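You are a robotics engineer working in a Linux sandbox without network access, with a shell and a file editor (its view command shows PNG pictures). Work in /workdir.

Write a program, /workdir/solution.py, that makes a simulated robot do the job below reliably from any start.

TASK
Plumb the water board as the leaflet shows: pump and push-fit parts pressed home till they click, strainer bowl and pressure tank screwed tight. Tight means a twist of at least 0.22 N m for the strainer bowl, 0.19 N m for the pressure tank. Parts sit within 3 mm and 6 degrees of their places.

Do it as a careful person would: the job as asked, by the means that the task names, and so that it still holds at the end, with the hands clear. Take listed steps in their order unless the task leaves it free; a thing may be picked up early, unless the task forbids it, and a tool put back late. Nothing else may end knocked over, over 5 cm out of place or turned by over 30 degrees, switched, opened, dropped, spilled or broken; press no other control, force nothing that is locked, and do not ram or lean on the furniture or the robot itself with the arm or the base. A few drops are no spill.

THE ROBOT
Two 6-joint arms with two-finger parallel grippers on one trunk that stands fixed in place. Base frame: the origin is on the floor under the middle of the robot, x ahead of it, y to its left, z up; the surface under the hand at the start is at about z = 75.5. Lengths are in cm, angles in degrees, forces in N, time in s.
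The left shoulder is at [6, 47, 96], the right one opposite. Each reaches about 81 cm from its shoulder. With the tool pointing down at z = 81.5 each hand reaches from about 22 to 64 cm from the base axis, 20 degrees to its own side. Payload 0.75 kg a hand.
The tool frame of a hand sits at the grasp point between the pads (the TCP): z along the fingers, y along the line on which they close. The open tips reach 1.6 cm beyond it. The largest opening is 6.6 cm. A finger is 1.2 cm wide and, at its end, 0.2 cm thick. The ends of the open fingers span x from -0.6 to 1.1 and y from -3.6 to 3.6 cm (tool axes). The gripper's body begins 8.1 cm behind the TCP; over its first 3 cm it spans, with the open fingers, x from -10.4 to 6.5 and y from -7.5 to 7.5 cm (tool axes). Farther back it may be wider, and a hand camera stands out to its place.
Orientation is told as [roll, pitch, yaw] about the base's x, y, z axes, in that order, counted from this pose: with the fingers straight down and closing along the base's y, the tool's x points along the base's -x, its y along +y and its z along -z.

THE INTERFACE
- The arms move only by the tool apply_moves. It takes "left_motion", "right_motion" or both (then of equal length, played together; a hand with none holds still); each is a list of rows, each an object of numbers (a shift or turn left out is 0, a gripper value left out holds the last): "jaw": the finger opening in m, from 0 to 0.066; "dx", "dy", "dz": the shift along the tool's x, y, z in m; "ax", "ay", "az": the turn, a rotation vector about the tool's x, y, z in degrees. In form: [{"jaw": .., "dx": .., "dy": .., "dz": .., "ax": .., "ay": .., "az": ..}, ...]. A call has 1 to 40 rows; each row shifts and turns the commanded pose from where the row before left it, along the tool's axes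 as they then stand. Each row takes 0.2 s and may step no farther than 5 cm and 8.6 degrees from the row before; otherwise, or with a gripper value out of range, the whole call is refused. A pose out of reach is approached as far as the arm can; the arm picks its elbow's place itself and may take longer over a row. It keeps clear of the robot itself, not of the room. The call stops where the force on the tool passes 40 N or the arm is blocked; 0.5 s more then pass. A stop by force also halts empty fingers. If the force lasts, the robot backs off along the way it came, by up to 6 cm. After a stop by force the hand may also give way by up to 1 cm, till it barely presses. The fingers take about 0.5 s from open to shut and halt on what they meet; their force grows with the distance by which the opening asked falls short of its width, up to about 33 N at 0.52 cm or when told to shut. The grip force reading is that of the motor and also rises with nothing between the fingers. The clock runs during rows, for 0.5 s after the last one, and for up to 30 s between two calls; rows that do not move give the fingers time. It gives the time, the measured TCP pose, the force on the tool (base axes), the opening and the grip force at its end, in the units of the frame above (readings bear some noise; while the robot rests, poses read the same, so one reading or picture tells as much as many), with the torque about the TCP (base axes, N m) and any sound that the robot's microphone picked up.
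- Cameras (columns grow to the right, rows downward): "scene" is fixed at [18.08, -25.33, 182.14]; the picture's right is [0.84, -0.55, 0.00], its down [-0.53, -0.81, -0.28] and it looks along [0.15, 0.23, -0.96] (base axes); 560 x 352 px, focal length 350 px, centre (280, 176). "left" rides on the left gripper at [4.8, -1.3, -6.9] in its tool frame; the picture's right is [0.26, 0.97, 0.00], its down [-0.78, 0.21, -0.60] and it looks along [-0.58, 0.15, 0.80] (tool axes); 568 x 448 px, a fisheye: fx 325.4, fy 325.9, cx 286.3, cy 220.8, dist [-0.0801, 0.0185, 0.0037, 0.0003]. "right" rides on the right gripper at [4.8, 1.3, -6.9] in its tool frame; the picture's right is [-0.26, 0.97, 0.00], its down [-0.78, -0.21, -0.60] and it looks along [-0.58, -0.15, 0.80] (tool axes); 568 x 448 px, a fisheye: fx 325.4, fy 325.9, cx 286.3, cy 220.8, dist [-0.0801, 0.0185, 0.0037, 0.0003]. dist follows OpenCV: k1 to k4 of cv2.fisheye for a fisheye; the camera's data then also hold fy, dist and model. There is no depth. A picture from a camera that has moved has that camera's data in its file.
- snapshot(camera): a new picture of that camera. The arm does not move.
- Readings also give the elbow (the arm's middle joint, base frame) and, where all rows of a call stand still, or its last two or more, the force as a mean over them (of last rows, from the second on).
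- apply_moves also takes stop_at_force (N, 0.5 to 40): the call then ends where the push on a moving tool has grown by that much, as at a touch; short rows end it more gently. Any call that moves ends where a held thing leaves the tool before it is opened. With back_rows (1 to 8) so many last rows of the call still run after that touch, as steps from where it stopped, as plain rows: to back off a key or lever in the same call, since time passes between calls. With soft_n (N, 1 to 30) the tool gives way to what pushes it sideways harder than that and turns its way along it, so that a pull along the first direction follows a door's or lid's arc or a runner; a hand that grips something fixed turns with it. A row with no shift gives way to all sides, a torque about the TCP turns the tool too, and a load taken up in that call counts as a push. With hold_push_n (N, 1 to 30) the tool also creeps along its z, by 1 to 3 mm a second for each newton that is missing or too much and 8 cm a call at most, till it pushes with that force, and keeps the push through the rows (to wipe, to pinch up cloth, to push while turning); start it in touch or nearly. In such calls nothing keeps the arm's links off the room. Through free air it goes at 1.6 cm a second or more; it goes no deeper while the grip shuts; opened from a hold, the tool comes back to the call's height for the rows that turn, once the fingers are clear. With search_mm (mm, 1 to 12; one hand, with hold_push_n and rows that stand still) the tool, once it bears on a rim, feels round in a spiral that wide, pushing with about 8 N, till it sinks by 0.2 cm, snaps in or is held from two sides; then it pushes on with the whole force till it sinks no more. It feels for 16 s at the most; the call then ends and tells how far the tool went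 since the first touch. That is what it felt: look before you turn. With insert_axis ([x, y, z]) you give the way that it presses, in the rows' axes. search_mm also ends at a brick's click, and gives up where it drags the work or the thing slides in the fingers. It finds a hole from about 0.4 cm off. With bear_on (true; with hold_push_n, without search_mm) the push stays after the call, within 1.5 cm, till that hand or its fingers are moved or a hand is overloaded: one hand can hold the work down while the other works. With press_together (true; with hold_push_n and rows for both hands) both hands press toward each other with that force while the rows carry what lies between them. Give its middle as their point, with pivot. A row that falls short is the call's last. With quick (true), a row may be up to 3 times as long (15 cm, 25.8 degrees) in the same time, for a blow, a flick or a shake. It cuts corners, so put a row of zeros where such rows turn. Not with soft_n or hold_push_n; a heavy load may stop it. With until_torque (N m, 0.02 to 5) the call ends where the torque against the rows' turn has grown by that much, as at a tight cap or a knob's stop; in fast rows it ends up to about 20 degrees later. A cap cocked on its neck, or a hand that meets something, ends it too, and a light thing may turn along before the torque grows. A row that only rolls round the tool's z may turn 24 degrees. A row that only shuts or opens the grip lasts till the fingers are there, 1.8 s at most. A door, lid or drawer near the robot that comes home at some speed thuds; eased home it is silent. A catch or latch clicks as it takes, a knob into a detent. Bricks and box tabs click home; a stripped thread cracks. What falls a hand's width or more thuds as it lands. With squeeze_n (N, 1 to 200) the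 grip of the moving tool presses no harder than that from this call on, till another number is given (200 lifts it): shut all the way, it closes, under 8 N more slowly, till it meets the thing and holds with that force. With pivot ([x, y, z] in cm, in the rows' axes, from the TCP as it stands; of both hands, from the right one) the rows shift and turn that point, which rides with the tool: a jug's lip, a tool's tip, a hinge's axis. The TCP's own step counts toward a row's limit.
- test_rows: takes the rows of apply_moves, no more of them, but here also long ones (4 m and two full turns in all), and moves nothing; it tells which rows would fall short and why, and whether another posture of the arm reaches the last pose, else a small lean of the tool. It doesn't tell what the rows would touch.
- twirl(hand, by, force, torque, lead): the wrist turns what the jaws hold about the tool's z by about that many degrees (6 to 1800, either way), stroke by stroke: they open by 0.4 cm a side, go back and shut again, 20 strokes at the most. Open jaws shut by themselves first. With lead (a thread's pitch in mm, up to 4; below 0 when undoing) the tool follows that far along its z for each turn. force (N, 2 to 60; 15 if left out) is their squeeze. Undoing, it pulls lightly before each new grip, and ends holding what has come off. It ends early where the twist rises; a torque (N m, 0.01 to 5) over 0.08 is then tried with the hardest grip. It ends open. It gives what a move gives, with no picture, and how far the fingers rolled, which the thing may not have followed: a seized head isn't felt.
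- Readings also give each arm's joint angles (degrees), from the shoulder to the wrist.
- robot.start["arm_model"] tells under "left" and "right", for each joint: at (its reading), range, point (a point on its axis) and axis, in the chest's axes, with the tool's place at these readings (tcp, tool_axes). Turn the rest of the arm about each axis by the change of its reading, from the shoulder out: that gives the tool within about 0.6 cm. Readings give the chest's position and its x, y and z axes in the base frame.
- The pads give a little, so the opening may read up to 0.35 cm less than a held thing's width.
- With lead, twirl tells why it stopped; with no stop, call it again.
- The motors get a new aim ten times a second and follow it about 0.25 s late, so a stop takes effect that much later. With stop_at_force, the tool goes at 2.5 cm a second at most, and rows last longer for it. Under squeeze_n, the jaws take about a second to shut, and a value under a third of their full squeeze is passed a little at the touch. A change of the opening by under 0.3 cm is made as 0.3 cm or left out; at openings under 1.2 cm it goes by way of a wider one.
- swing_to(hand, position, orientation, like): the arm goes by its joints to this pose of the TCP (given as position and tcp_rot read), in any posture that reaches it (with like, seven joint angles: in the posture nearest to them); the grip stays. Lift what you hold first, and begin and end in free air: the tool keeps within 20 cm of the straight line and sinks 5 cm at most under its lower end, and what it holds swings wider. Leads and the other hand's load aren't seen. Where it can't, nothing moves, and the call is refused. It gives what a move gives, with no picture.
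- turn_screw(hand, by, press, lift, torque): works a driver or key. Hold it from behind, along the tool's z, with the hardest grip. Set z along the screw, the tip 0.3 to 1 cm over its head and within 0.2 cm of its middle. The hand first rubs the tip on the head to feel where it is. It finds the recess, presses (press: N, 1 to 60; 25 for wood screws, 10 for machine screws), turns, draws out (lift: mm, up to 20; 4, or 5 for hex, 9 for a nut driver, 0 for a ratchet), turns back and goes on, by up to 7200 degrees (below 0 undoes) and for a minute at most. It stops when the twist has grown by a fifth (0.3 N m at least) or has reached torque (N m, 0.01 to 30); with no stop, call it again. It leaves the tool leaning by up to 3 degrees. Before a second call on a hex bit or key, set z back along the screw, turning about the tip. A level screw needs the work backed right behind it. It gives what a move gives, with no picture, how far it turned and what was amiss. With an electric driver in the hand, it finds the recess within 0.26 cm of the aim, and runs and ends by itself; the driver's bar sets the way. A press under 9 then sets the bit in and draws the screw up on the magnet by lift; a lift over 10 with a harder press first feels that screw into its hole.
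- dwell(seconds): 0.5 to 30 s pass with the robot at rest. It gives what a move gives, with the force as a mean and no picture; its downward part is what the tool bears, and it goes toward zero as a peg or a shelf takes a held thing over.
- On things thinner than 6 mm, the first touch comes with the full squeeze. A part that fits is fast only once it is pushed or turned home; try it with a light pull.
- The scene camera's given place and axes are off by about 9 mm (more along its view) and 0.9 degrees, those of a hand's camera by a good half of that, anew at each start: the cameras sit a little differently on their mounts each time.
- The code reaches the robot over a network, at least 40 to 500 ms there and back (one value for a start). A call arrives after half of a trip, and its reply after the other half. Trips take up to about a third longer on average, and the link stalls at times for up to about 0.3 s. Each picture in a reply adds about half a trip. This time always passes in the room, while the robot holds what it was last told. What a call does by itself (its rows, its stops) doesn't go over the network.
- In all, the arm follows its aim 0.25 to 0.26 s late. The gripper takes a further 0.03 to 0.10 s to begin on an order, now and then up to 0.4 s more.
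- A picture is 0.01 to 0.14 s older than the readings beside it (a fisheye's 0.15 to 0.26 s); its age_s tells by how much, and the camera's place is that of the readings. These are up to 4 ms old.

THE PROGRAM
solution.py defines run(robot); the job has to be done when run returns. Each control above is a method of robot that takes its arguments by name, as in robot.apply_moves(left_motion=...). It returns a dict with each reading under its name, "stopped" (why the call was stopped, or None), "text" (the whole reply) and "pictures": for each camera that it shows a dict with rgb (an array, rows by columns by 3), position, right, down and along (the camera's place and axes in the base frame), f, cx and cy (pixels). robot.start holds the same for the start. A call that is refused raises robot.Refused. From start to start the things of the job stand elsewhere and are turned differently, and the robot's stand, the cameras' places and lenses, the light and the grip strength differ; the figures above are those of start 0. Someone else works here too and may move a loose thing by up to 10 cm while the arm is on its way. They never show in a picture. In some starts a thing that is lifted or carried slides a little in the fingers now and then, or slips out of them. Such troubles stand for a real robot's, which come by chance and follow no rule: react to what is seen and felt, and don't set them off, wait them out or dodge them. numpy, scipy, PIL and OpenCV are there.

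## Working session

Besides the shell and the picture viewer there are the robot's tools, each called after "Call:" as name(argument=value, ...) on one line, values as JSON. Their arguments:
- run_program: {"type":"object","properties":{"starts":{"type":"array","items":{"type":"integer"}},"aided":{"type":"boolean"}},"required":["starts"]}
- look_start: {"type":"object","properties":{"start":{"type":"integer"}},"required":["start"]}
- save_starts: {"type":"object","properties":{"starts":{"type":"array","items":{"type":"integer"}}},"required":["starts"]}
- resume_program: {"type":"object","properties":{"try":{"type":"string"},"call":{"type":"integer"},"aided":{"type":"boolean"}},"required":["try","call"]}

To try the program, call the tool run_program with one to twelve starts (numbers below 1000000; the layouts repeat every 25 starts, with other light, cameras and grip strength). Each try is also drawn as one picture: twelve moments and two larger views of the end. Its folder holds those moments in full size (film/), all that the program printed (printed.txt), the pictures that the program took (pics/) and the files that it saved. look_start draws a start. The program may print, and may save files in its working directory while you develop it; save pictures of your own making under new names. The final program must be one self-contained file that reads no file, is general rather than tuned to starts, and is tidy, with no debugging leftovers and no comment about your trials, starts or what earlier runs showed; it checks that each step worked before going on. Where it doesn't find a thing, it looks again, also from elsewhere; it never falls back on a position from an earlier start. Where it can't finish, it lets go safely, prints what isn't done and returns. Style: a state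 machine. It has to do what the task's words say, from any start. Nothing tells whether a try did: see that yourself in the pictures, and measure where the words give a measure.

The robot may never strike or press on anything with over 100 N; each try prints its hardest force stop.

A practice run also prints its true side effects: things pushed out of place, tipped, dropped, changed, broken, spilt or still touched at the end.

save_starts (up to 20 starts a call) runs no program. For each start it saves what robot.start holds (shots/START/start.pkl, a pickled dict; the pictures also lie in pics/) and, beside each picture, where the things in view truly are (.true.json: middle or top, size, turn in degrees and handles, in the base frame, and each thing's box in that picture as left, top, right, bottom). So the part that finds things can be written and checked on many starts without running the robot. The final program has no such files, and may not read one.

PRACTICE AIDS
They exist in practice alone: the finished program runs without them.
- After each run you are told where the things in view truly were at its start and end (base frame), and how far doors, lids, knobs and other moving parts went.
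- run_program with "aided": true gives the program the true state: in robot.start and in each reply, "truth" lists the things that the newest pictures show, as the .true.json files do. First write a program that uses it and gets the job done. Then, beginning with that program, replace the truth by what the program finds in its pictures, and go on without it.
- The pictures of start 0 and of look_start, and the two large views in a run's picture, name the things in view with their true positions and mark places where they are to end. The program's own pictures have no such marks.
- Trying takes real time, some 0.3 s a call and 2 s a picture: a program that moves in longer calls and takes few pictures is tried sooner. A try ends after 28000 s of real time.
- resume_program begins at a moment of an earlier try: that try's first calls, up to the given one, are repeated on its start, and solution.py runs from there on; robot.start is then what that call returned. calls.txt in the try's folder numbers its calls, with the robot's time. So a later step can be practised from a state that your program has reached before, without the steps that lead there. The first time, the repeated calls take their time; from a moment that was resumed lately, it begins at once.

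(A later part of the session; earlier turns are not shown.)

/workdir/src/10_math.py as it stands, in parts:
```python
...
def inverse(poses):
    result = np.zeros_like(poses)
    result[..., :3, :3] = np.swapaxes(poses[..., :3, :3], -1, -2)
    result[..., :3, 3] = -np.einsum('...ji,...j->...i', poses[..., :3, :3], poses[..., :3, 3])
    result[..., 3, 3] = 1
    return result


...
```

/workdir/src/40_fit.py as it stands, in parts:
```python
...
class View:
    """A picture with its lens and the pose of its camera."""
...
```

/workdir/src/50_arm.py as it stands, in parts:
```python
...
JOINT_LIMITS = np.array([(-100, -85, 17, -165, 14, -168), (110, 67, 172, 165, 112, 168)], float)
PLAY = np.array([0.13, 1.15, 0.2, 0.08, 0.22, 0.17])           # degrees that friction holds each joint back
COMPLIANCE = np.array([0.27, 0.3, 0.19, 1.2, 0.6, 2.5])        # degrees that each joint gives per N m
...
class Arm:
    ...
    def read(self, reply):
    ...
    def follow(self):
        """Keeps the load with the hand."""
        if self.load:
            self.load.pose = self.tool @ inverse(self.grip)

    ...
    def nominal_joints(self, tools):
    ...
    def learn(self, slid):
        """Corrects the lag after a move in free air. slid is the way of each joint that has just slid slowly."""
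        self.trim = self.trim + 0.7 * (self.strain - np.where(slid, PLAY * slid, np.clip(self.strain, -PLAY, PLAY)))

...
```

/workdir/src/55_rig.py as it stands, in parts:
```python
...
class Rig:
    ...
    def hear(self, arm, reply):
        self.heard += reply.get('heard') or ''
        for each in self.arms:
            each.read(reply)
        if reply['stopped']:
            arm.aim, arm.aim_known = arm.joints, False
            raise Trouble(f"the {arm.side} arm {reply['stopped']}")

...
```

```bash
cd /workdir && cat src/60_eyes.py src/62_find.py
```

```text
# ---------------------------------------------------------------- looking and calibrating

CAMERA = stiffness(0.25, 0.1)            # how well a calibrated arm knows its camera's pose


def best_pose(view, body, others, poses, blur, samples=160):
    """Scores of a stack of poses of the body, judged by the edges that it shows at its own pose."""
    outline = Outline(view, body, others, hidden_by_hand=False)
    if len(outline) < 8:
        return np.zeros(len(poses))
    outline.thin(samples)
    return np.concatenate([edge_scores(outline, view.project(carry(chunk, outline.local)), blur)
                           for chunk in np.array_split(poses, len(poses) // 500 + 1)])


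def grid(*axes):
    return np.array(list(itertools.product(*axes)), float)


def steps(reach, size):
    return np.arange(-round(reach / size), round(reach / size) + 1) * size


class Eyes:
    """Takes pictures, and learns from them where the cameras and the hands truly are."""

    def __init__(self, rig):
        self.rig = rig
        self.board = Body('board', board_shape())
        self.sightings = []

    def view(self, arm):
        """A new picture of an arm's camera, placed by the arm's calibration."""
        reply = self.rig.robot.snapshot(camera=arm.side)
        self.rig.hear(arm, reply)
        view = View(reply['pictures'][arm.side])
        other = self.rig.other(arm)
        view.arm, view.joints, view.width = arm, arm.joints, arm.width
        view.beside = finger_bodies(other.tool, other.width) + [Body('palm', PALM, other.tool)]
        self.place(view)
        return view

    @staticmethod
    def place(view, camera=None):
        arm = view.arm
        view.pose = arm.forward(view.joints) @ arm.mount if camera is None else camera
        view.hand = finger_bodies(view.pose @ inverse(arm.mount), view.width) + view.beside

    def fit_mount(self, views):
        """Corrects a camera's place on its hand by the outline of the open fingers."""
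        arm, fingers = views[0].arm, finger_bodies(np.eye(4), views[0].width)
        for view in views:
            view.pose, view.hand = arm.mount, []
        shifts = grid(steps(1.2, 0.1), steps(1.1, 0.1), steps(1.2, 0.3))
        scores = sum(best_pose(view, finger, fingers, translations(-shifts) @ finger.pose, 3, 60)
                     for finger in fingers for view in views[:2])
        guess = shift(shifts[(scores - 0.04 * dot(shifts, shifts)).argmax()]) @ arm.mount
        information, pull = stiffness(0.35, 0.4), np.zeros(6)
        for view in views:
            view.pose = guess
            fit = Fit([view], fingers, {view: stiffness(0.35, 0.4)}, anchors={view: arm.mount}, spreads=(5, 2.5, 1.5))
            if fit.support()[0] > 0.5:
                information, pull = information + fit.seen / 3, pull + fit.seen / 3 @ offset(arm.mount, view.pose)
        arm.mount = nudged(arm.mount, np.linalg.solve(information, pull))
        for view in views:
            self.place(view)

    def find_board(self, view):
        """Searches the whole working area for the board."""
        board, found = self.board, []
        board.pose = shift(48, 0, BOARD_TOP)
        places = translations(grid(48 + steps(12, 1), steps(22, 1), [BOARD_TOP]))
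        tip = view.arm.forward(view.joints)[:3, 3]
        poses = np.concatenate([turn_about(tip, Z, yaw) @ places for yaw in steps(8, 4)])
        scores = best_pose(view, board, [], poses, 7)
        for _ in range(5):
            board.pose = poses[scores.argmax()]
            scores[norm(poses[:, :3, 3] - board.position) < 2.5] = 0
            fit = Fit([view], [board], {board: stiffness(3, 1.5)}, spreads=(16, 10, 6, 3, 1.5))
            found.append((fit.support()[1] * (fit.support()[0] > 0.55), board.pose))
        count, seen = max(found, key=lambda item: item[0])
        board.pose = shift(*seen[:2, 3], BOARD_TOP) @ turn(Z, heading(seen[:3, 0]))
        if count < 100:
            board.pose = None
            return False
        self.place(view, board.pose @ inverse(seen) @ view.pose)
        return self.sight(view, 0)

    def sight(self, view, doubt):
        """Notes where the camera is by the board, to calibrate the arm by. It may be off by doubt degrees."""
        if len(Outline(view, self.board, [])) < 150:
            return False
        if doubt:
            tip = view.arm.forward(view.joints)[:3, 3]
            turns = grid(steps(doubt, 1.2), steps(doubt, 1.2), steps(1.3 * doubt, 2))
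            poses = np.tile(np.eye(4), (len(turns), 1, 1))
            poses[:, :3, :3] = Rotation.from_rotvec(turns, degrees=True).as_matrix()
            poses = shift(tip) @ poses @ shift(-tip)
            scores = best_pose(view, self.board, [], poses @ self.board.pose, 5) - 2e-4 * dot(turns, turns)
            self.place(view, inverse(poses[scores.argmax()]) @ view.pose)
        fit = Fit([view], [self.board], {view: stiffness(2, 1)}, self.rig.bodies,
                  spreads=(12, 7, 4, 2, 1.3) if doubt else (5, 2.5, 1.3))
        share, count = fit.support()
        if share < 0.55 or count < 50:
            return False
        self.note(view, fit.seen)
        return True

    def note(self, view, information):
        floor = np.linalg.inv(stiffness(0.1, 0.04))
        information = np.linalg.solve(np.eye(6) + information @ floor, information)
        self.sightings.append((view.arm, view.joints, inverse(self.board.pose) @ view.pose,
                               (information + information.T) / 2))

    def calibrate(self, move_board):
        """Finds the errors of both arms, and the board's place, that best explain all sightings."""
        arms, size = self.rig.arms, len(ERROR_SPREAD)
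        spread = np.r_[ERROR_SPREAD, ERROR_SPREAD, np.full(3, 10 if move_board else 1e-4)]
        owners, joints, cameras, informations = (np.array(column) for column in zip(*self.sightings))

        def board_at(x):
            return nudged(self.board.pose, np.r_[0, 0, x[-1], x[-3:-1], 0])

        def misses(x):
            expected = np.zeros(cameras.shape)
            for arm, error in zip(arms, x[:2 * size].reshape(2, size)):
                expected[owners == arm] = arm.forward(joints[owners == arm], error) @ arm.mount
            return offset(expected, board_at(x) @ cameras)

        x = np.r_[arms[0].error, arms[1].error, 0, 0, 0]
        for _ in range(4 if move_board else 1):
            here = misses(x)
            jacobian = np.stack([(misses(x + 1e-3 * e) - here) / 1e-3 for e in np.eye(len(x))], -1)
            weights = informations / np.sqrt(1 + np.einsum('ni,nij,nj->n', here, informations, here) / 12)[:, None, None]
            matrix = np.einsum('nia,nij,njb->ab', jacobian, weights, jacobian, optimize=True) + np.diag(spread ** -2)
            x = x - np.linalg.solve(matrix, np.einsum('nia,nij,nj->a', jacobian, weights, here) + x / spread ** 2)
        arms[0].error, arms[1].error = x[:2 * size].reshape(2, size)
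        self.board.pose = board_at(x)
        return misses(np.r_[x[:-3], 0, 0, 0])

    def orient(self, views):
        """Finds the board and calibrates both arms by a first round of views."""
        for arm in self.rig.arms:
            self.fit_mount([view for view in views if view.arm is arm][:5])
        central = sorted(views, key=lambda view: norm(view.on_level(view.centre, BOARD_TOP) - (50, 0, BOARD_TOP)))
        if not any(self.find_board(view) for view in central[:8]):
            raise Trouble('the board was not found')
        for final in (False, True):
            for view in central:
                known = sum(sighting[0] is view.arm for sighting in self.sightings)
                self.place(view)
                if self.sight(view, 0 if final else 6 if known < 3 else 2.4) and not final:
                    self.calibrate(True)
            if not final:
                self.sightings = []
        if min(sum(sighting[0] is arm for sighting in self.sightings) for arm in self.rig.arms) < 3:
            raise Trouble('a camera saw too little of the board')
        self.calibrate(True)
        for view in views:
            self.place(view)

    def anchor(self, view):
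        """Places a close view by the board; tells whether enough of the board showed."""
        start = view.pose
        fit = Fit([view], [self.board], {view: stiffness(0.6, 0.3)}, self.rig.bodies, spreads=(12, 6, 3, 1.5))
        share, count = fit.support()
        trace('anchor', fit=fit, step=offset(start, view.pose))
        if share < 0.5 or count < 25:
            self.place(view)
            return False
        self.place(view, view.pose)
        self.note(view, fit.seen)
        return True

    def spot(self, part, views, options, doubt):
        """Fits the part from the best of these optional poses on; tells the share of its edges that were found."""
        start, others = part.pose, [body for body in self.rig.bodies if body is not part]
        misses = norm(carry(options, part.shape.marks) - carry(start, part.shape.marks)).mean(1)
        scores = sum(best_pose(view, part, [*others, *view.hand], options, 4, 100) for view in views) / len(views)
        part.pose = options[(scores - 0.03 * misses).argmax()]
        fit = Fit(views, [part], {part: doubt}, others, spreads=(8, 4, 2.5, 1.5), anchors={part: start})
        share, count = fit.support()
        trace('spot', fit=fit, step=offset(start, part.pose))
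        return share * count / (count + 5)

    def spot_standing(self, part, view, reach):
        """Corrects the pose of a part that is at rest within reach of where it is believed to be."""
        middle = part.middle
        yaws = steps(12 * reach, 6) if part.folds or abs(part.pose[2, 2]) < 0.95 else [0]
        options = np.concatenate([translations(grid(steps(reach, reach / 8), steps(reach, reach / 8), [0]))
                                  @ turn_about(middle, Z, yaw) @ part.pose for yaw in yaws])
        return self.spot(part, [view], options, tied(part, shift(middle), (1.5, 1.5, 10), (reach, reach, 0.2)))

    def spot_held(self, arm, views, hand, reach):
        """Corrects the grip by which the arm holds its load. hand is where the tool truly is."""
        part, pads = arm.load, hand @ shift(PAD)
        part.pose = hand @ inverse(arm.grip)
        slides = translations(grid(steps(reach, reach / 5), [0], steps(reach, reach / 5)))
        options = np.concatenate([pads @ slides @ turn(Y, swing) @ inverse(pads) @ part.pose for swing in steps(20 * reach, 4)])
        share = self.spot(part, views, options, tied(part, pads, (2, 3 + 8 * reach, 2), (0.4 * reach, 0.1, 0.4 * reach)))
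        if share > part.faint:
            arm.grip = inverse(part.pose) @ hand
        arm.follow()
        return share
# ---------------------------------------------------------------- finding things

CELL, CORNER, CELLS = 0.6, np.array([18.0, -78.0, TABLE + 0.2]), (120, 260, 16)


def resting_poses(part):
    """The ways in which a part can rest on a level surface, with its middle over the origin."""
    points, tilts = part.shape.edges(part.shape.middle + 1000 * Y)[0] - part.shape.middle, np.arange(-2, 183, 2)
    poses = []
    for spin in np.arange(0, 360 / part.folds, 90) if part.folds else [0]:
        turns = turn(Y, tilts) @ turn(Z, spin)
        heights = -carry(turns, points)[..., 2].min(1)
        for k in range(1, len(tilts) - 1):
            stable = heights[k] <= heights[max(k - 5, 0):k + 6].min()
            if stable and (spin == 0 or 0 < tilts[k] < 180) and not (part.two_ended and tilts[k] > 170):
                poses.append((heights[k], shift(0, 0, heights[k]) @ turns[k] @ shift(-part.shape.middle)))
    lowest = min(height for height, _ in poses)
    return [rest for k, (height, rest) in enumerate(poses) if k == 0 or height < 1.5 * lowest]


def swatches(body, count=40):
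    """Points spread just under a body's upper surface, and their colours."""
    spots = np.c_[grid(*2 * [np.linspace(-1, 1, 41) * body.shape.reach]), np.zeros(41 * 41)]
    found = []
    for way in [Z] + [unit(Z + side) for side in (X, Y, -X, -Y)]:
        eye = body.middle + 100 * way
        rays = unit(carry(frame(way, X + Y, body.middle), spots) - eye)
        depth, colour, _, index = cast([body], eye, rays)
        found.append(np.c_[eye + rays[index == 0] * (depth[index == 0, None] + 0.3), colour[index == 0]])
    found = np.vstack(found)
    return np.hsplit(found[np.random.default_rng(0).choice(len(found), count)], 2)


def alike(tones, wanted, paler=1.0, richer=1.0):
    """How much each tone is like the wanted one, or a paler or richer shade of it, from 0 to 1."""
    hues, hue = tones[..., 1:], wanted[..., 1:]
    miss = hues - hue * np.clip(dot(hues, hue) / (dot(hue, hue) + 1e-6), paler, richer)[..., None]
    spread = 0.14 + 0.15 * norm(hue - tone(WOOD)[1:])
    return np.exp(-0.5 * (dot(miss, miss) / spread ** 2 + ((tones[..., 0] - wanted[..., 0]) / 0.45) ** 2))


class Survey:
    """A set of views, searched for things that aren't among the known bodies."""

    def __init__(self, views, known):
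        self.views, self.known, self.volumes = views, known, {}

    def evidence(self):
        """For each view: its tones, how unexplained they are, the cells that it sees and their pixels."""
        centres, evidence = CORNER + CELL * np.indices(CELLS).reshape(3, -1).T, []
        for view in self.views:
            columns, rows = view.size // 3
            pixels = grid(np.arange(rows), np.arange(columns))[:, ::-1] * 3 + 1
            rays = view.rays(pixels)
            depth, colour, trust, index = cast([*self.known, *view.hand], view.position, rays)
            tones = tone(cv2.resize(view.rgb[:3 * rows, :3 * columns], (columns, rows), interpolation=cv2.INTER_AREA))
            tones, level = tones.reshape(-1, 3), (view.on_level(pixels, TABLE) - CORNER) / CELL
            wood = (index < 0) & ((level > 0) & (level < CELLS))[:, :2].all(1) & (norm(tones - tone(WOOD)) < 0.7)
            if wood.sum() > 100:
                tones = tones - np.median(tones[wood], 0) + tone(WOOD)
            at = view.project(centres)
            cells = np.flatnonzero(view.shows(at))
            at = (at[cells] // 3).astype(np.int32) @ np.array([1, columns], np.int32)
            free = norm(centres[cells] - view.position) < depth[at] + 0.5
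            evidence.append((tones, 1 - alike(tones, tone(colour)), cells[free].astype(np.int32), at[free]))
        return evidence

    def volume(self, colour):
        """For each cell, how well the views agree that something new of this colour stands out there."""
        if colour not in self.volumes:
            total, count = np.zeros(np.prod(CELLS), np.float32), np.full(np.prod(CELLS), 0.5, np.float32)
            for tones, new, cells, at in self.evidence:
                total[cells] += (alike(tones, tone(colour), 0.7, 1.5) * new)[at]
                count[cells] += 1
            agreed = (total / count).reshape(CELLS)
            self.volumes[colour] = (agreed - cv2.blur(agreed, (25, 25))).ravel()
        return self.volumes[colour]

    def guesses(self, part, count):
        """The poses at rest at which the part's colours agree best with the views."""
        places = np.indices(CELLS[:2]).reshape(2, -1).T
        places = places[(np.abs(CORNER[:2] + CELL * places - self.known[0].position[:2] - (7, 0)) < (27, 60)).all(1)]
        spots = np.c_[CORNER[:2] + CELL * places, np.full(len(places), TABLE + 0.5)]
        levels = np.full(len(places), TABLE)
        for body in self.known:
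            if body.name in ('board', 'rack', 'holder'):
                levels[body.distance(spots, 1.0) < 0] = body.position[2]
        strides = np.array([CELLS[1] * CELLS[2], CELLS[2], 1])
        starts = places @ strides[:2] + np.round((levels - TABLE) / CELL).astype(int)
        chosen = []
        for rest in resting_poses(part):
            points, colours = swatches(Body('guess', part.shape, rest))
            low = points[:, 2] < 7
            volumes = [self.volume(tuple(colour)) for colour in colours[low]]
            weights = np.minimum(norm(tone(colours[low]) - tone(WOOD)), 1) ** 2
            found, yaws = [], np.arange(0, 360, 15) if part.folds or abs(rest[2, 2]) < 0.99 else [0]
            for yaw in yaws:
                jumps = np.maximum(np.round((carry(turn(Z, yaw), points[low]) - 0.2 * Z) / CELL), (-99, -99, 0)).astype(int)
                scores = np.average([volume.take(starts + jump, mode='clip')
                                     for volume, jump in zip(volumes, jumps @ strides)], 0, weights)
                for _ in range(3 if len(yaws) > 1 else 20):
                    best = scores.argmax()
                    found.append((scores[best], shift(*spots[best, :2], levels[best]) @ turn(Z, yaw) @ rest))
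                    scores[norm(spots - spots[best]) < 2] = -1
            chosen += [item for item in sorted(found, key=lambda item: -item[0])[:24] if self.is_free(part, item[1])]
        best = max([score for score, _ in chosen], default=0)
        judged = [self.glance(part, guess, score / best) for score, guess in chosen if score > 0.25 * best]
        chosen = []
        for _, guess in sorted(judged, key=lambda item: -item[0]):
            if len(chosen) < count and all(unlikeness(part, guess, other) > 0.3 * part.shape.reach for other in chosen):
                chosen.append(guess)
        return chosen

    def is_free(self, part, guess):
        marks = carry(guess, part.shape.marks)
        return all(np.mean(body.distance(marks, 0.0) < -0.4) < 0.1 for body in self.known)

    def glance(self, part, guess, colours):
        """A quick rating of a guess by its edges, and the guess shifted to where they agree best."""
        part.pose = guess
        poses = translations(grid(steps(0.6, 0.2), steps(0.6, 0.2), [0])) @ guess
        scores = sum((best_pose(view, part, [], poses, 2.5, 50) for view in self.showing(part)[:3]), np.zeros(len(poses)))
        return scores.max() / 3 + 0.2 * colours, poses[scores.argmax()]

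    def showing(self, body):
        """The views that show the body past the fingers, the nearest first."""
        marks, shown = carry(body.pose, body.shape.marks[:12]), []
        for view in sorted(self.views, key=lambda view: norm(view.position - body.middle)):
            inside = view.shows(view.project(marks))
            if len(shown) < 8 and inside.mean() > 0.3:
                clear = cast(view.hand, view.position, unit(marks - view.position))[0] > norm(marks - view.position)
                shown += [view] * bool((inside & clear).mean() > 0.4)
        return shown

    def nearest(self, body, count):
        """The views that show most of the body's edges."""
        return sorted(self.showing(body), key=lambda view: -Outline(view, body, self.known).weights.sum())[:count]

    def check(self, body, guess, doubt):
        """Fits the body from the guess on; tells the share of its edges that were found."""
        body.pose = guess
        views = [copy.copy(view) for view in self.nearest(body, 4)]
        fit = Fit(views, [body], {body: doubt} | dict.fromkeys(views, CAMERA), self.known, spreads=(8, 4, 2.5, 1.5))
        share, count = fit.support()
        return share * count / (count + 5), body.pose

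    def find_stand(self, stand, around):
        """Searches the neighbourhood of a pose for one of the big things that stay on the table."""
        stand.pose = around
        poses = np.concatenate([translations(grid(steps(12, 0.8), steps(12, 0.8), [0])) @ around @ turn(Z, yaw)
                                for yaw in steps(20, 4)])
        scores, found = sum(best_pose(view, stand, self.known, poses, 6, 100) for view in self.nearest(stand, 3)), []
        for _ in range(3):
            guess = poses[np.argmax(scores)]
            scores = scores * (norm(poses[:, :3, 3] - guess[:3, 3]) > 2)
            found.append(self.check(stand, guess, stiffness((0.05, 0.05, 4), (1, 1, 0.05))))
        share, stand.pose = max(found, key=lambda item: item[0])
        return share

    def find_part(self, part):
        """Tries the part wherever its colours show; tells the share of its edges at the best place."""
        found = [(0, None)]
        found += [self.check(part, guess, stiffness((5, 5, 12), (0.8, 0.8, 0.3))) for guess in self.guesses(part, 4)]
        self.log = found[1:]
        share, part.pose = max(found, key=lambda item: item[0])
        return share


def unlikeness(part, a, b):
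    """How far the part's ends lie apart between two poses, apart from turns that don't show."""
    ends = part.shape.middle + part.shape.reach * np.array([Z, -Z, X * (part.folds == 1), Y * (part.folds == 1)])
    gap = norm(carry(a, ends) - carry(b, ends)).max()
    return max(gap, part.shape.reach * norm(np.cross(a[:3, 1], b[:3, 1]))) if part.folds == 2 else gap


def homes(part, rack, holder):
    """The poses in which the two stands keep a part."""
    colour = part.name.split()[0]
    places = {'ring': (rack, -4.5, 0.5, 0.8, 0), 'bowl': (rack, -11.5, 4, 0, 0), 'tank': (holder, 4, -4, -1, 0),
              'long link': (holder, -6, 0, -1.7, 0), 'short link': (holder, 3.25, 4.5, -1.7, 90),
              f'{colour} riser': (rack, 3.5, {'blue': -5.2, 'red': 5.2}.get(colour, 0), -1.8, 0),
              f'{colour} valve': (rack, 11.5, {'red': -5.2, 'green': 5.2}.get(colour, 0), 0, 0)}
    if part.name not in places:
        return []
    stand, x, y, z, yaw = places[part.name]
    return [stand.pose @ shift(x, y, z) @ turn(Z, yaw)]
```

```bash
cd /workdir && cat src/65_plan.py src/70_job.py
```

```text
# ---------------------------------------------------------------- choosing grips and viewpoints

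APPROACH, HOVER = 6.5, 3.0               # free way before a grip, and over a seat's mouth
SIGHT = unit((-0.3, 0, 0.95))            # a line of sight that the fingers leave free, in the tool frame
LOOKS = np.array([turn(Z, h) @ turn(Y, -tilt) @ pose(FINGERS_DOWN) @ turn(Z, roll)
                  for tilt in (0, 15, 30, 45, 58) for h in (range(-90, 91, 18) if tilt else [0])
                  for roll in (0, 45, -45, 90, -90, 180)])
MEETING = np.array([36.0, 0.0, 100.0])
TUMBLES = np.array([pose(r, MEETING) for r in Rotation.random(600, random_state=0).as_matrix()])


def awkwardness(joints):
    """A cost for postures near a joint's limit or with a twisted wrist; infinite out of reach."""
    slack = Arm.slack(joints)
    cost = 10 / np.maximum(slack, 1) + np.abs(joints[..., 3]) / 90 + np.abs(joints[..., 5]) / 200
    return np.where(slack > 1.5, cost, np.inf)


def tightness(gaps):
    """A cost for passing close by something; infinite for touching it."""
    return np.where(gaps > 0.03, 1.5 / (np.maximum(gaps, 0) + 0.25), np.inf)


def strokes(costs):
    """How many spins in a row can be reached when turning clockwise from each spin."""
    reachable, counts = np.isfinite(costs), np.zeros(costs.shape)
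    going = reachable.copy()
    for k in range(1, len(SPINS)):
        going &= np.roll(reachable, k, -1)
        counts += going
    return counts


class Planner:
    """Finds ways to hold and to see things that are in reach and keep clear."""

    def __init__(self, rig, board):
        self.rig, self.board = rig, board

    def efforts(self, arm, tools, widths, moves, skip):
        """The cost of working at each tool pose, with the hand also passing through the moves from it."""
        joints = arm.solve(tools)
        costs, gaps = awkwardness(joints), np.full(len(tools), 3.0)
        stages = [joints] + [arm.solve(moved) for moved in moves]
        for stage in stages[1:]:
            costs[(arm.slack(stage) < -1) | (np.abs(stage - joints).max(-1) > 50)] = np.inf
        for stage in stages:
            for width in np.unique(widths):
                chosen = np.flatnonzero(np.isfinite(costs) & (widths == width) & (gaps > 0))
                if len(chosen):
                    gaps[chosen] = np.minimum(gaps[chosen], self.rig.gaps(arm.balls(stage[chosen], width), skip))
        return costs + tightness(gaps)

    def pick_costs(self, arm, part):
        grips = part.grips
        costs, valid = grips.costs.copy(), np.isfinite(grips.costs)
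        tools = part.pose @ grips.poses[valid]
        moves = [tools @ shift(0, 0, -APPROACH / 2), tools @ shift(0, 0, -APPROACH), shift(0, 0, HOVER + 1) @ tools]
        costs[valid] += self.efforts(arm, tools, grips.openings[valid], moves, [part]) + angle(tools[:, :3, 2], -Z) / 60
        return costs

    def fixing_costs(self, arm, part, grips, widths):
        """The cost of fixing the part with each grip, at each of the spins that its seat allows."""
        spins = np.arange(part.folds) * 360 / part.folds if part.folds else SPINS
        seats = self.board.pose @ part.seat @ turn(Z, spins)
        tools = (seats @ grips[:, None]).reshape(-1, 4, 4)
        moves = [tools @ shift(0, 0, -APPROACH / 2), shift(0, 0, part.depth + HOVER) @ tools]
        widths = np.minimum(np.repeat(widths, len(seats)) + 0.8, OPEN)
        costs = self.efforts(arm, tools, widths, moves, [part]).reshape(len(grips), len(seats))
        if part.joint == 'screw':
            counts = strokes(costs)
            costs = np.where(counts >= 3, costs + 30 / (counts + 1), np.inf)
        return costs + (angle(grips[:, :3, 2], -Z)[:, None] / 35) ** 2, seats

    def seat_costs(self, arm, part):
        """The cost of fixing the part, for all its grips."""
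        grips, stride = part.grips, 1 if part.folds else len(SPINS)
        costs = grips.costs[::stride] + grips.loose[::stride]
        valid = np.isfinite(costs)
        costs[valid] += self.fixing_costs(arm, part, grips.poses[::stride][valid], grips.widths[::stride][valid])[0].min(1)
        return np.repeat(costs, stride)

    def seat_for(self, arm):
        """The best way for the load to sit as it is held now, or None."""
        part = arm.load
        costs, seats = self.fixing_costs(arm, part, arm.grip[None], [arm.width])
        return seats[costs.argmin()] if np.isfinite(costs.min()) and np.isfinite(part.grips.nearest(arm.grip)) else None

    def pick_for(self, part):
        """The arm and the grip to pick the part up with, minding what has to follow."""
        picks = {arm: self.pick_costs(arm, part) for arm in self.rig.arms}
        seats = {arm: self.seat_costs(arm, part) for arm in self.rig.arms}
        options = []
        for arm, costs in picks.items():
            options.append(((costs + seats[arm]).min(), arm, (costs + seats[arm]).argmin()))
        for relay in (False, True):
            if min(option[0] for option in options) > 20 + 15 * relay:
                for arm, costs in picks.items():
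                    for index in cheapest(costs, 10):
                        passing = self.passing(arm, part, part.grips.poses[index], part.grips.widths[index], seats, relay)
                        options.append((costs[index] + passing[0], arm, index))
        cost, arm, index = min(options, key=lambda option: option[0])
        if not np.isfinite(cost):
            raise Trouble(f'no grip on the {part.name} is in reach')
        return arm, index

    def passing(self, giver, part, grip, width, seats, relay):
        """Cost, taker's grip and the part's pose of the best handover. A relay is handed back afterwards."""
        taker, grips = self.rig.other(giver), part.grips
        costs = seats[taker] + 8
        if relay:
            costs = np.full(len(costs), np.inf)
            for index in cheapest(seats[giver], 3):
                costs = np.minimum(costs, grips.costs + grips.beside(grips.poses[index], grips.widths[index])
                                   + seats[giver][index] + 16)
        costs = costs + grips.beside(grip, width, np.isfinite(costs))
        giving, options = awkwardness(giver.solve(TUMBLES @ grip)), [(np.inf, None, None)]
        places, giving = TUMBLES[np.isfinite(giving)], giving[np.isfinite(giving)]
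        for index in cheapest(costs, 25):
            tools = places @ grips.poses[index]
            taking = awkwardness(taker.solve(tools)) + awkwardness(taker.solve(tools @ shift(0, 0, -APPROACH)))
            options.append((costs[index] + (giving + taking).min(), index, places[(giving + taking).argmin()]))
        return min(options, key=lambda option: option[0])

    def viewpoint(self, arm, target, distances, merit, skip=()):
        """A posture whose camera has a free view of the target. merit gives a cost for lines of sight."""
        other = self.rig.other(arm)
        looks = turn(Z, heading(target - arm.shoulder)) @ LOOKS
        tools = np.concatenate([shift(target) @ looks @ shift(-arm.mount[:3, 3] - d * SIGHT) for d in distances])
        joints = arm.solve(tools)
        sights = target - carry(tools, arm.mount[:3, 3])
        costs = awkwardness(joints) + np.abs(joints - arm.joints).max(1) / 150 + merit(sights)
        for chosen in np.array_split(cheapest(costs, 240), 6):
            if len(chosen):
                lines = target - unit(sights[chosen])[:, None] * np.linspace(3, norm(sights[chosen]) - 3, 10).T[..., None]
                lines = np.concatenate([lines, np.zeros(lines.shape[:2] + (1,))], -1)
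                free = np.minimum(self.rig.gaps(lines, skip), ball_gaps(lines, other.balls(other.joints, other.width)))
                room = self.rig.clearance(arm, joints[chosen], OPEN)
                total = costs[chosen] + tightness(free) + tightness(room - 2.2) / 2
                if np.isfinite(total.min()):
                    return joints[chosen[total.argmin()]]
        raise Trouble(f'no free view for the {arm.side} camera')


def cheapest(costs, count):
    """Indices of the lowest finite costs."""
    order = np.argsort(costs)[:count]
    return order[np.isfinite(costs[order])]
# ---------------------------------------------------------------- the job

# Where each camera looks in the survey: x, y to its own side, tilt, heading and roll.
SURVEY = [(44, 2, 10, 0, 0), (31, 14, 0, 0, -30), (44, 22, 30, 45, 70), (29, 33, 0, 0, 0), (29, 52, 0, 0, 30),
          (49, 42, 0, 0, 0), (66, 33, 15, 0, 0), (64, 12, 30, -25, -45), (57, -2, 32, 5, 10)]


class Lost(Trouble):
    """The part isn't where it was believed to be."""


class Job:
    """The state machine. Each state is a method that returns the next one."""

    def __init__(self, robot):
        self.rig = Rig(robot)
        self.eyes = Eyes(self.rig)
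        self.board = self.eyes.board
        self.planner = Planner(self.rig, self.board)
        self.parts = make_parts()
        self.part = self.arm = self.seat = None

    # -- finding everything

    def look_round(self):
        views = []
        for arm in (self.rig.right, self.rig.left):
            views.append(self.eyes.view(arm))
            for x, y, tilt, swing, roll in SURVEY:
                target = np.array([x, -arm.sign * y, RACK_TOP])
                look = (turn(Z, heading(target - arm.shoulder) + arm.sign * swing) @ turn(Y, -tilt)
                        @ pose(FINGERS_DOWN) @ turn(Z, arm.sign * roll))
                self.rig.travel(arm, arm.solve(shift(target) @ look @ shift(-arm.mount[:3, 3] - 30 * SIGHT)), OPEN)
                views.append(self.eyes.view(arm))
            self.rig.park(arm)
        return views

    def survey(self):
        self.rig.bodies = [Body('unseen', Shape([box((22, 95), (-75, 75), (TABLE, 88.5), WOOD)]), np.eye(4))]
        views = self.look_round()
        self.rig.bodies = known = []
        self.eyes.orient(views)
        known += [self.board, Body('wall', wall_shape(), self.board.pose)]
        rack, holder = Body('rack', rack_shape()), Body('holder', holder_shape())
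        survey = Survey(views, known)
        for stand, x, y, z in ((rack, 0, 32, RACK_TOP), (holder, 11, -34, RACK_TOP),
                               (Body('leaflet', leaflet_shape()), 24, 0, TABLE)):
            survey.find_stand(stand, shift(*(self.board.position[:2] + (x, y)), z))
            known.append(stand)
        for part in self.parts:
            if any(survey.check(part, home, stiffness((2, 2, 10), 0.3))[0] > part.faint for home in homes(part, rack, holder)):
                known.append(part)
        for sure in (0.25, 0):
            survey = Survey(views, known)
            for part in sorted(self.parts, key=lambda part: -part.shape.reach):
                if part not in known and survey.find_part(part) > part.faint + sure:
                    known.append(part)
        for part in self.parts:
            if part not in known:
                part.pose = None
                known.append(part)
        return self.choose

    def choose(self):
        self.part = next((part for part in self.parts if not part.fitted), None)
        return self.part and self.pick

    # -- getting hold of a part

    def take(self, arm, index):
        """Closes the hand on the part with one of its grips, looking twice on the way."""
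        part, rig, giver = self.part, self.rig, self.rig.other(arm)
        grip, width, opening = part.grips.poses[index], part.grips.widths[index], part.grips.openings[index]
        rig.travel(arm, arm.solve(part.pose @ grip @ shift(0, 0, -APPROACH)), opening)
        for reach in (1.4, 0.5):
            view = self.eyes.view(arm)
            if giver.load:
                options = translations(grid(*3 * [steps(reach / 2, reach / 6)])) @ part.pose
                share = self.eyes.spot(part, [view], options, tied(part, shift(part.middle), 2, reach / 3))
                giver.grip = inverse(part.pose) @ giver.tool
            else:
                share = self.eyes.spot_standing(part, view, reach)
            if share < part.faint:
                raise Lost(f'the {part.name} is not in its place')
            if reach > 1:
                rig.line(arm, part.pose @ grip @ shift(0, 0, -3.2), 0.15)
        axis = arm.tool[:3, 2]
        rig.settle(arm, part.pose @ grip @ shift(0, 0, -2.6), axis=axis, within=0.15)
        if not rig.creep(arm, part.pose @ grip, PAD, axis, 0.9):
            raise Lost(f'the fingers met something at the {part.name}')
        rig.settle(arm, part.pose @ grip, axis=axis, within=0.1, tries=3)
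        miss = carry(inverse(part.pose @ grip) @ arm.tool, PAD) - PAD
        rig.grip(arm, 0, part.squeeze)
        trace('gripped', miss=miss, width=arm.width, wanted=width)
        if not width - 0.7 < arm.width < width + 0.4:
            raise Lost(f'the fingers missed the {part.name}')
        giver.load, arm.load, arm.grip, arm.span = None, part, grip @ shift(miss * (1, 0, 1)), width
        self.arm = arm

    def let_go(self, arm):
        """Opens the fingers a little and draws the hand back."""
        arm.load = None
        self.rig.grip(arm, min(max(arm.span, arm.width) + 0.9, OPEN))
        self.rig.line(arm, arm.tool @ shift(0, 0, -APPROACH / 2), 0.12)

    def pick(self):
        if self.part.pose is None:
            raise Lost(f'the {self.part.name} has not been seen')
        arm, index = self.planner.pick_for(self.part)
        self.take(arm, index)
        self.rig.line(arm, shift(0, 0, HOVER + 1) @ arm.tool, 0.08)
        return self.inspect

    def inspect(self):
        """Looks how the part lies in the hand, and decides which hand is to fix it."""
        arm = self.arm
        view = self.eyes.view(arm)
        self.eyes.spot_held(arm, [view], arm.tool, 0.6)
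        self.seat = self.planner.seat_for(arm)
        return self.hand_over if self.seat is None else self.align

    def hand_over(self):
        giver, taker, part = self.arm, self.rig.other(self.arm), self.part
        seats = {arm: self.planner.seat_costs(arm, part) for arm in self.rig.arms}
        cost, index, place = min((self.planner.passing(giver, part, giver.grip, giver.span, seats, relay)
                                  for relay in (False, True)), key=lambda option: option[0])
        if index is None:
            raise Trouble(f'the {part.name} cannot be handed over')
        self.rig.travel(giver, giver.solve(place @ giver.grip))
        self.eyes.spot_held(giver, [self.eyes.view(giver)], giver.tool, 0.6)
        self.take(taker, index)
        self.let_go(giver)
        self.rig.line(giver, giver.tool @ shift(0, 0, -APPROACH / 2))
        return self.inspect

    # -- fixing it

    def height(self):
        """How far the part is above its seat."""
        return self.part.position[2] - self.seat[2, 3]

    def over(self, height):
        """The tool's pose with the part so far above its seat."""
        return shift(0, 0, height) @ self.seat @ self.arm.grip

    def measure(self, reach, both=True):
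        """Finds the held part's pose against the board."""
        arm, other = self.arm, self.rig.other(self.arm)
        views = [self.eyes.view(arm)] + ([self.eyes.view(other)] if both else [])
        anchored = [self.eyes.anchor(view) for view in views]
        hand = views[0].pose @ inverse(arm.mount)
        arm.grip = arm.grip @ inverse(arm.bias)
        share = self.eyes.spot_held(arm, [view for view, good in zip(views, anchored) if good or view is views[0]], hand, reach)
        arm.bias = inverse(hand) @ arm.tool
        arm.grip = arm.grip @ arm.bias
        arm.follow()
        return share

    def align(self):
        arm, other, part, rig = self.arm, self.rig.other(self.arm), self.part, self.rig
        rig.travel(arm, arm.solve(self.over(part.depth + HOVER)))
        mouth = self.seat[:3, 3] + (part.depth + 0.5) * Z
        own = unit(mouth - carry(self.over(part.depth + 1), arm.mount[:3, 3]))
        rig.travel(other, self.planner.viewpoint(
            other, mouth, (14, 18, 23, 29, 36),
            lambda sights: norm(sights) / 6 + 5 * (unit(sights) @ own) ** 2 + 6 * unit(sights)[:, 2] ** 2, [part]), OPEN)
        arm.bias = np.eye(4)
        for height, reach in ((1.2, 0.8), (0.5, 0.3)):
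            self.measure(reach)
            rig.line(arm, self.over(part.depth + height), 0.08)
            rig.settle(arm, self.over(part.depth + height), carry(inverse(arm.grip), (0, 0, 0)))
        return self.enter
```

```bash
cd /workdir && cat solution.py dev/S.py dev/wrap.py dev/exp.py dev/exp1.py dev/build.py dev/tru.py tmp/f.py tmp/ld.py
```

```text
import sys; sys.path.insert(0,'/workdir/dev')
from exp import run
import os; os.environ['OPENBLAS_NUM_THREADS']='1'
import glob as _g
for _f in sorted(_g.glob('/workdir/src/*.py')): exec(compile(open(_f).read(),_f,'exec'))
import pickle,json,time,sys
from geo import save,tile,start,truth,calls
np.set_printoptions(precision=2,suppress=True,linewidth=200)
def draw(view,outlines,s=1,crop=None,flip=True,text=None):
    im=cv2.resize(view.rgb,None,fx=s,fy=s,interpolation=cv2.INTER_CUBIC)
    for o in outlines:
        if o.view is not view: continue
        f=getattr(o,'found',np.ones(len(o)))
        for p,k in zip(view.project(o.points()),f):
            cv2.circle(im,tuple(int(v) for v in ((p+.5)*s-.5)*16),16 if s>1.5 else 8,(0,255,0) if k>.5 else (255,0,255),-1,cv2.LINE_AA,4)
    if crop is not None:
        c,r=crop; c=np.clip(c,r,view.size-r); im=im[int((c[1]-r)*s):int((c[1]+r)*s),int((c[0]-r)*s):int((c[0]+r)*s)]
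    if flip and view.dist is not None: im=im[::-1,::-1].copy()
    if text is not None: cv2.putText(im,str(text),(4,18),0,.55,(255,255,0),2)
    return im
def render(view,bodies,step=1):
    u,v=np.meshgrid(np.arange(0,view.size[0],step),np.arange(0,view.size[1],step))
    d,c,t,i=cast(bodies+view.hand,view.position,view.rays(np.stack([u,v],-1).reshape(-1,2).astype(float)))
    return c.reshape(u.shape+(3,)).astype(np.uint8)
"""dev wrapper: logging, pictures, checkpoints"""
import S
from S import *
from tru import poses_from
class Rec:
    def __init__(s,robot,n=0):
        s._r=robot; s.start=robot.start; s.Refused=robot.Refused; s.n=n; s.last=robot.start; s.truth=None; s.f=open('moves.txt','w')
    def __getattr__(s,name):
        def f(**kw):
            r=getattr(s._r,name)(**kw); s.n+=1
            if name!='snapshot': s.last=r
            if r.get('truth'): s.truth=r['truth']
            if name=='apply_moves':
                h='left' if 'left_motion' in kw else 'right'
                s.f.write(f"{s.n} {h} {len(kw.get(h+'_motion',[]))} t{r['time']} {r[h+'_position']} F{r[h+'_contact_force']} T{r[h+'_ft_torque']} w{r[h+'_width']} g{r[h+'_gripper_force']} {r['stopped']} "+str({k:v for k,v in r.items() if not k.startswith(('left_','right_','chest')) and k not in('text','time','pictures','stopped','truth')})+'\n'); s.f.flush()
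            return r
        return f
LOG=[None]; JOB=[None]; NP=[0]
def fmt(v):
    if isinstance(v,(float,np.floating)): return f'{v:.2f}'
    if isinstance(v,np.ndarray): return '['+' '.join(f'{x:.2f}' for x in v.ravel())+']'
    return str(v)
def trace(*words,**k):
    job=JOB[0]; fit=k.pop('fit',None)
    if fit is not None:
        sh,c=fit.support(); k=dict(share=sh,n=int(c),**k); NP[0]+=1; k['pic']=NP[0]
        vs=list(dict.fromkeys(o.view for o in fit.outlines))
        if vs: os.makedirs('fits',exist_ok=True); cv2.imwrite(f'fits/{NP[0]:03d}.jpg',tile([draw(v,fit.outlines,1.5,text=f'{NP[0]} {v.arm.side} {words[0]} {fit.support(view=v)[0]:.2f}') for v in vs],len(vs))[...,::-1].copy())
    LOG[0].write(f'{job.rig.robot.n:4d} '+' '.join(map(fmt,words))+' '+' '.join(f'{a}={fmt(b)}' for a,b in k.items())+'\n'); LOG[0].flush()
S.trace=trace
def dump(job,state):
    r=job.rig.robot; job.rig.robot=None
    keep=[(p,p.__dict__.pop('grips',None)) for p in job.parts]
    os.makedirs('ck',exist_ok=True); pickle.dump((job,state),open(f'ck/{r.n}.pkl','wb'))
    job.rig.robot=r
    for p,g in keep:
        if g is not None: p.grips=g
def begin(robot,cls,ck=None):
    LOG[0]=open('log.txt','w')
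    if ck is None: job=cls(Rec(robot)); state='survey'
    else:
        run,n=ck; job,state=pickle.load(open(f'/workdir/runs/{run}/ck/{n}.pkl','rb')); job.__class__=cls; job.rig.robot=Rec(robot,n)
        for p,q in zip(job.parts,make_parts()):
            for a,v in q.__dict__.items():
                if a not in('pose','fitted','attempts'): setattr(p,a,v)
        job.board.shape=board_shape()
    JOB[0]=job
    return job,state
def enter(job,state):
    dump(job,state.__name__); trace('==',state.__name__,job.part and job.part.name,t=float(job.rig.robot.last['time']),cpu=time.process_time())
def truth_of(job,name):
    return [(t['centre'],t['tilt'],t['yaw']) for t in job.rig.robot.truth or [] if name in t['name']]
from wrap import *
import wrap as W
class J(Job): pass
def run(robot):
    job,state=begin(robot,J); rig=job.rig; eyes=job.eyes; job.survey(); W.enter(job,job.choose)
    for a in (rig.right,rig.left):
        trace(a.side,offset(a.stated_mount,a.mount),a.error)
        for p,top in ((carry(job.board.pose,(-8,-16,0) if a.sign>0 else (-2,9,0)),BOARD_TOP),(np.array([27,-a.sign*47,TABLE]),TABLE)):
          for tilt in (0,35):
            T=lambda h:shift(p+h*Z)@turn(Z,heading(p-a.shoulder))@turn(Y,-tilt)@pose(FINGERS_DOWN)@shift(0.085 if tilt else -.4,0,-FINGERTIP)
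            try:
                if rig.clearance(a,a.solve(T(1))[None],3)[0]<.3: continue
                rig.travel(a,a.solve(T(5)),3); rig.line(a,T(2),.1)
                v=eyes.view(a); ok=eyes.anchor(v); hand=v.pose@inverse(a.mount); dz=hand[2,3]-a.tool[2,3]; out=[]
                for h in np.arange(1.6,-1.3,-.25):
                    rig.nudge(a,T(h),PAD,Z); out.append(f"{carry(a.tool,[(-.085,0,1.6),(.955,0,1.6)])[:,2].min()-top:.2f}/{a.force[2]:.0f}")
                print(a.side,top,tilt,ok,f'dz {dz:.2f}',' '.join(out[3:])); rig.line(a,T(6))
            except Trouble as e: print(e)
        rig.park(a)
from wrap import *
import wrap as W
import traceback
class J(Job):
    def enter(self):
        arm,part,rig=self.arm,self.part,self.rig; tip=carry(inverse(arm.grip),(0,0,0))
        def show(tag):
            trace(tag,h=self.height(),xy=part.position[:2]-self.seat[:2,3],tilt=offset(self.seat,part.pose)[:3],F=arm.force,w=arm.width,s=rig.heard); rig.heard=''
        show('start')
        ok=rig.creep(arm,self.over(0),tip,-Z,.3); show(f'crept {ok}')
        try:
          if part.joint=='push':
            rig.play(arm,[{}]*5,hold_push_n=10,search_mm=5,insert_axis=(arm.nominal(arm.aim)[:3,:3].T@-Z).tolist()); show('search')
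            trace(str({k:v for k,v in rig.robot.last.items() if not k.startswith(('left','right','chest')) and k not in('text','pictures','truth')}),truth_of(self,part.name.split()[0]))
            rig.play(arm,[{}]*2); show('after')
            q=arm.joints; at=carry(arm.tool,tip); arm.aim=q+arm.lag(q)+PLAY*(0,1,0,0,0,0)+arm.give(q,-max(arm.force[2]-4,0)*Z,at); arm.aim_known=False
            for F in (12,16,20,24,27,30,33,36):
                rig.bear(arm,self.over(max(self.height()-.1,0)),F,tip); h=rig.heard; show(f'F{F}')
                if h and 'link' not in part.name: break
                if F>=30 and part.name!='pump': break
            rig.bear(arm,arm.tool,0,tip); show('relaxed')
        except Trouble as e: trace(str(e)[:80],rig.heard)
        self.let_go(arm)
        v=self.eyes.view(arm); self.eyes.anchor(v); self.eyes.spot(part,[v],part.pose[None],stiffness(3,.3)); show('final'); trace(truth_of(self,part.name.split()[0]))
        part.fitted=True
        return self.choose
def run(robot):
    job,state=begin(robot,J,('018_start0',69)); state=getattr(job,state)
    for p in job.parts: p.fitted=p.name in('bowl','tank','stop','blue riser','blue valve','red riser','red valve')
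    while state:
        W.enter(job,state)
        try: state=state()
        except Trouble as e:
            trace('TROUBLE',str(e)); job.part.fitted=True
            if job.arm and job.arm.load: break
            state=job.choose
import glob,sys,os
def text(): return '\n\n'.join(open(f).read().rstrip('\n')+'\n' for f in sorted(glob.glob('/workdir/src/*.py')))
if __name__=='__main__': open(sys.argv[1] if len(sys.argv)>1 else '/workdir/solution.py','w').write(text())
from S import *
def poses_from(T):
    """name -> list of candidate poses"""
    out={}; ris=[]
    for t in T:
        n=t['name']; c=np.array(t['centre']); yw=t['yaw']; h=t['size'][2]/2
        up=lambda dy=90:shift(c)@turn(Z,yw+dy)@shift(0,0,-h)
        def any_(dy=90):
            if t['tilt']<3: return [up(dy)]
            return [shift(c)@turn(Z,yw+a)@turn(Y,t['tilt'])@shift(0,0,-h) for a in(90,0,180,270)]
        if n=='parts board': out['rack' if t['size'][1]>20 else 'holder']=[shift(c[0],c[1],76.2)@turn(Z,yw+90)]
        elif 'pump' in n: out['pump']=[up()@shift(0,-.45,0)]
        elif 'link' in n: k=n.split()[0]; out[k+' link']=any_(90 if k=='long' else 0)
        elif 'valve' in n: out[n.split('-')[0]+' valve']=[up()@shift(.75,0,0)]
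        elif 'riser' in n: ris.append(up())
        elif n=='leaflet': out[n]=[shift(c[0],c[1],74)@turn(Z,yw+90)@shift(-9.65,0,0)]
        else: out[n.split()[-1]]=any_()
    if 'rack' in out:
        for p in ris:
            y=carry(inverse(out['rack'][0]),p[:3,3])[1]
            if abs(y)<7: out[('blue','green','red')[int(round(y/5.2))+1]+' riser']=[p]
    return out
import sys,cv2,numpy as np
sys.path.insert(0,'dev'); from geo import tile
run=sys.argv[1]; sc=float(sys.argv[3]) if len(sys.argv)>3 else .6
ims=[]
for n in eval(sys.argv[2]):
    im=cv2.imread(f'runs/{run}/fits/{n:03d}.jpg')
    ims+=[cv2.resize(x,None,fx=sc,fy=sc,interpolation=cv2.INTER_AREA) for x in np.hsplit(im,im.shape[1]//852)]
cv2.imwrite('tmp/a.png',tile(ims,int(sys.argv[4]) if len(sys.argv)>4 else 3))
import sys; sys.path.insert(0,'dev')
from wrap import *
import types; m=types.ModuleType('exp'); sys.modules['exp']=m
class J(Job): pass
m.J=J
def load(run,n): return pickle.load(open(f'runs/{run}/ck/{n}.pkl','rb'))[0]
```

View /workdir/start0/pics/000_scene.png

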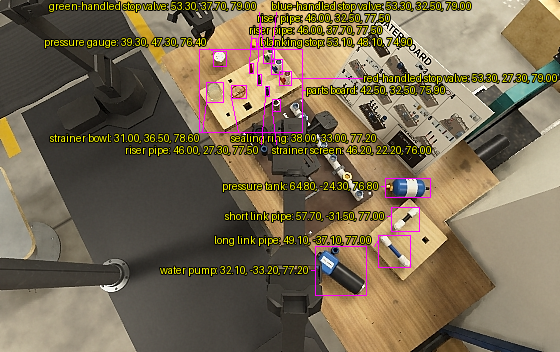

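```bash
cd /workdir && python3 - <<'E'
import re
p='src/60_eyes.py'; s=open(p).read()
s=s.replace("""        reply = self.rig.robot.snapshot(camera=arm.side)
        self.rig.hear(arm, reply)
        view = View(reply['pictures'][arm.side])
        other = self.rig.other(arm)
""","""        view = View(self.rig.robot.snapshot(camera=arm.side)['pictures'][arm.side])
        arm.joints = arm.nominal_joints(view.pose @ inverse(arm.stated_mount))
        arm.follow()
        other = self.rig.other(arm)
""")
open(p,'w').write(s)
p='src/50_arm.py'; s=open(p).read()
s=s.replace("PLAY = np.array([0.13, 1.15, 0.2, 0.08, 0.22, 0.17])  ","PLAY = np.array([0.13, 1.15, 0.3, 0.08, 0.25, 0.17])  ")
s=s.replace("self.trim + 0.7 * (","self.trim + 0.5 * (")
open(p,'w').write(s)
E
grep -n "PLAY =" src/50_arm.py
```

```text
7:PLAY = np.array([0.13, 1.15, 0.3, 0.08, 0.25, 0.17])           # degrees that friction holds each joint back
```

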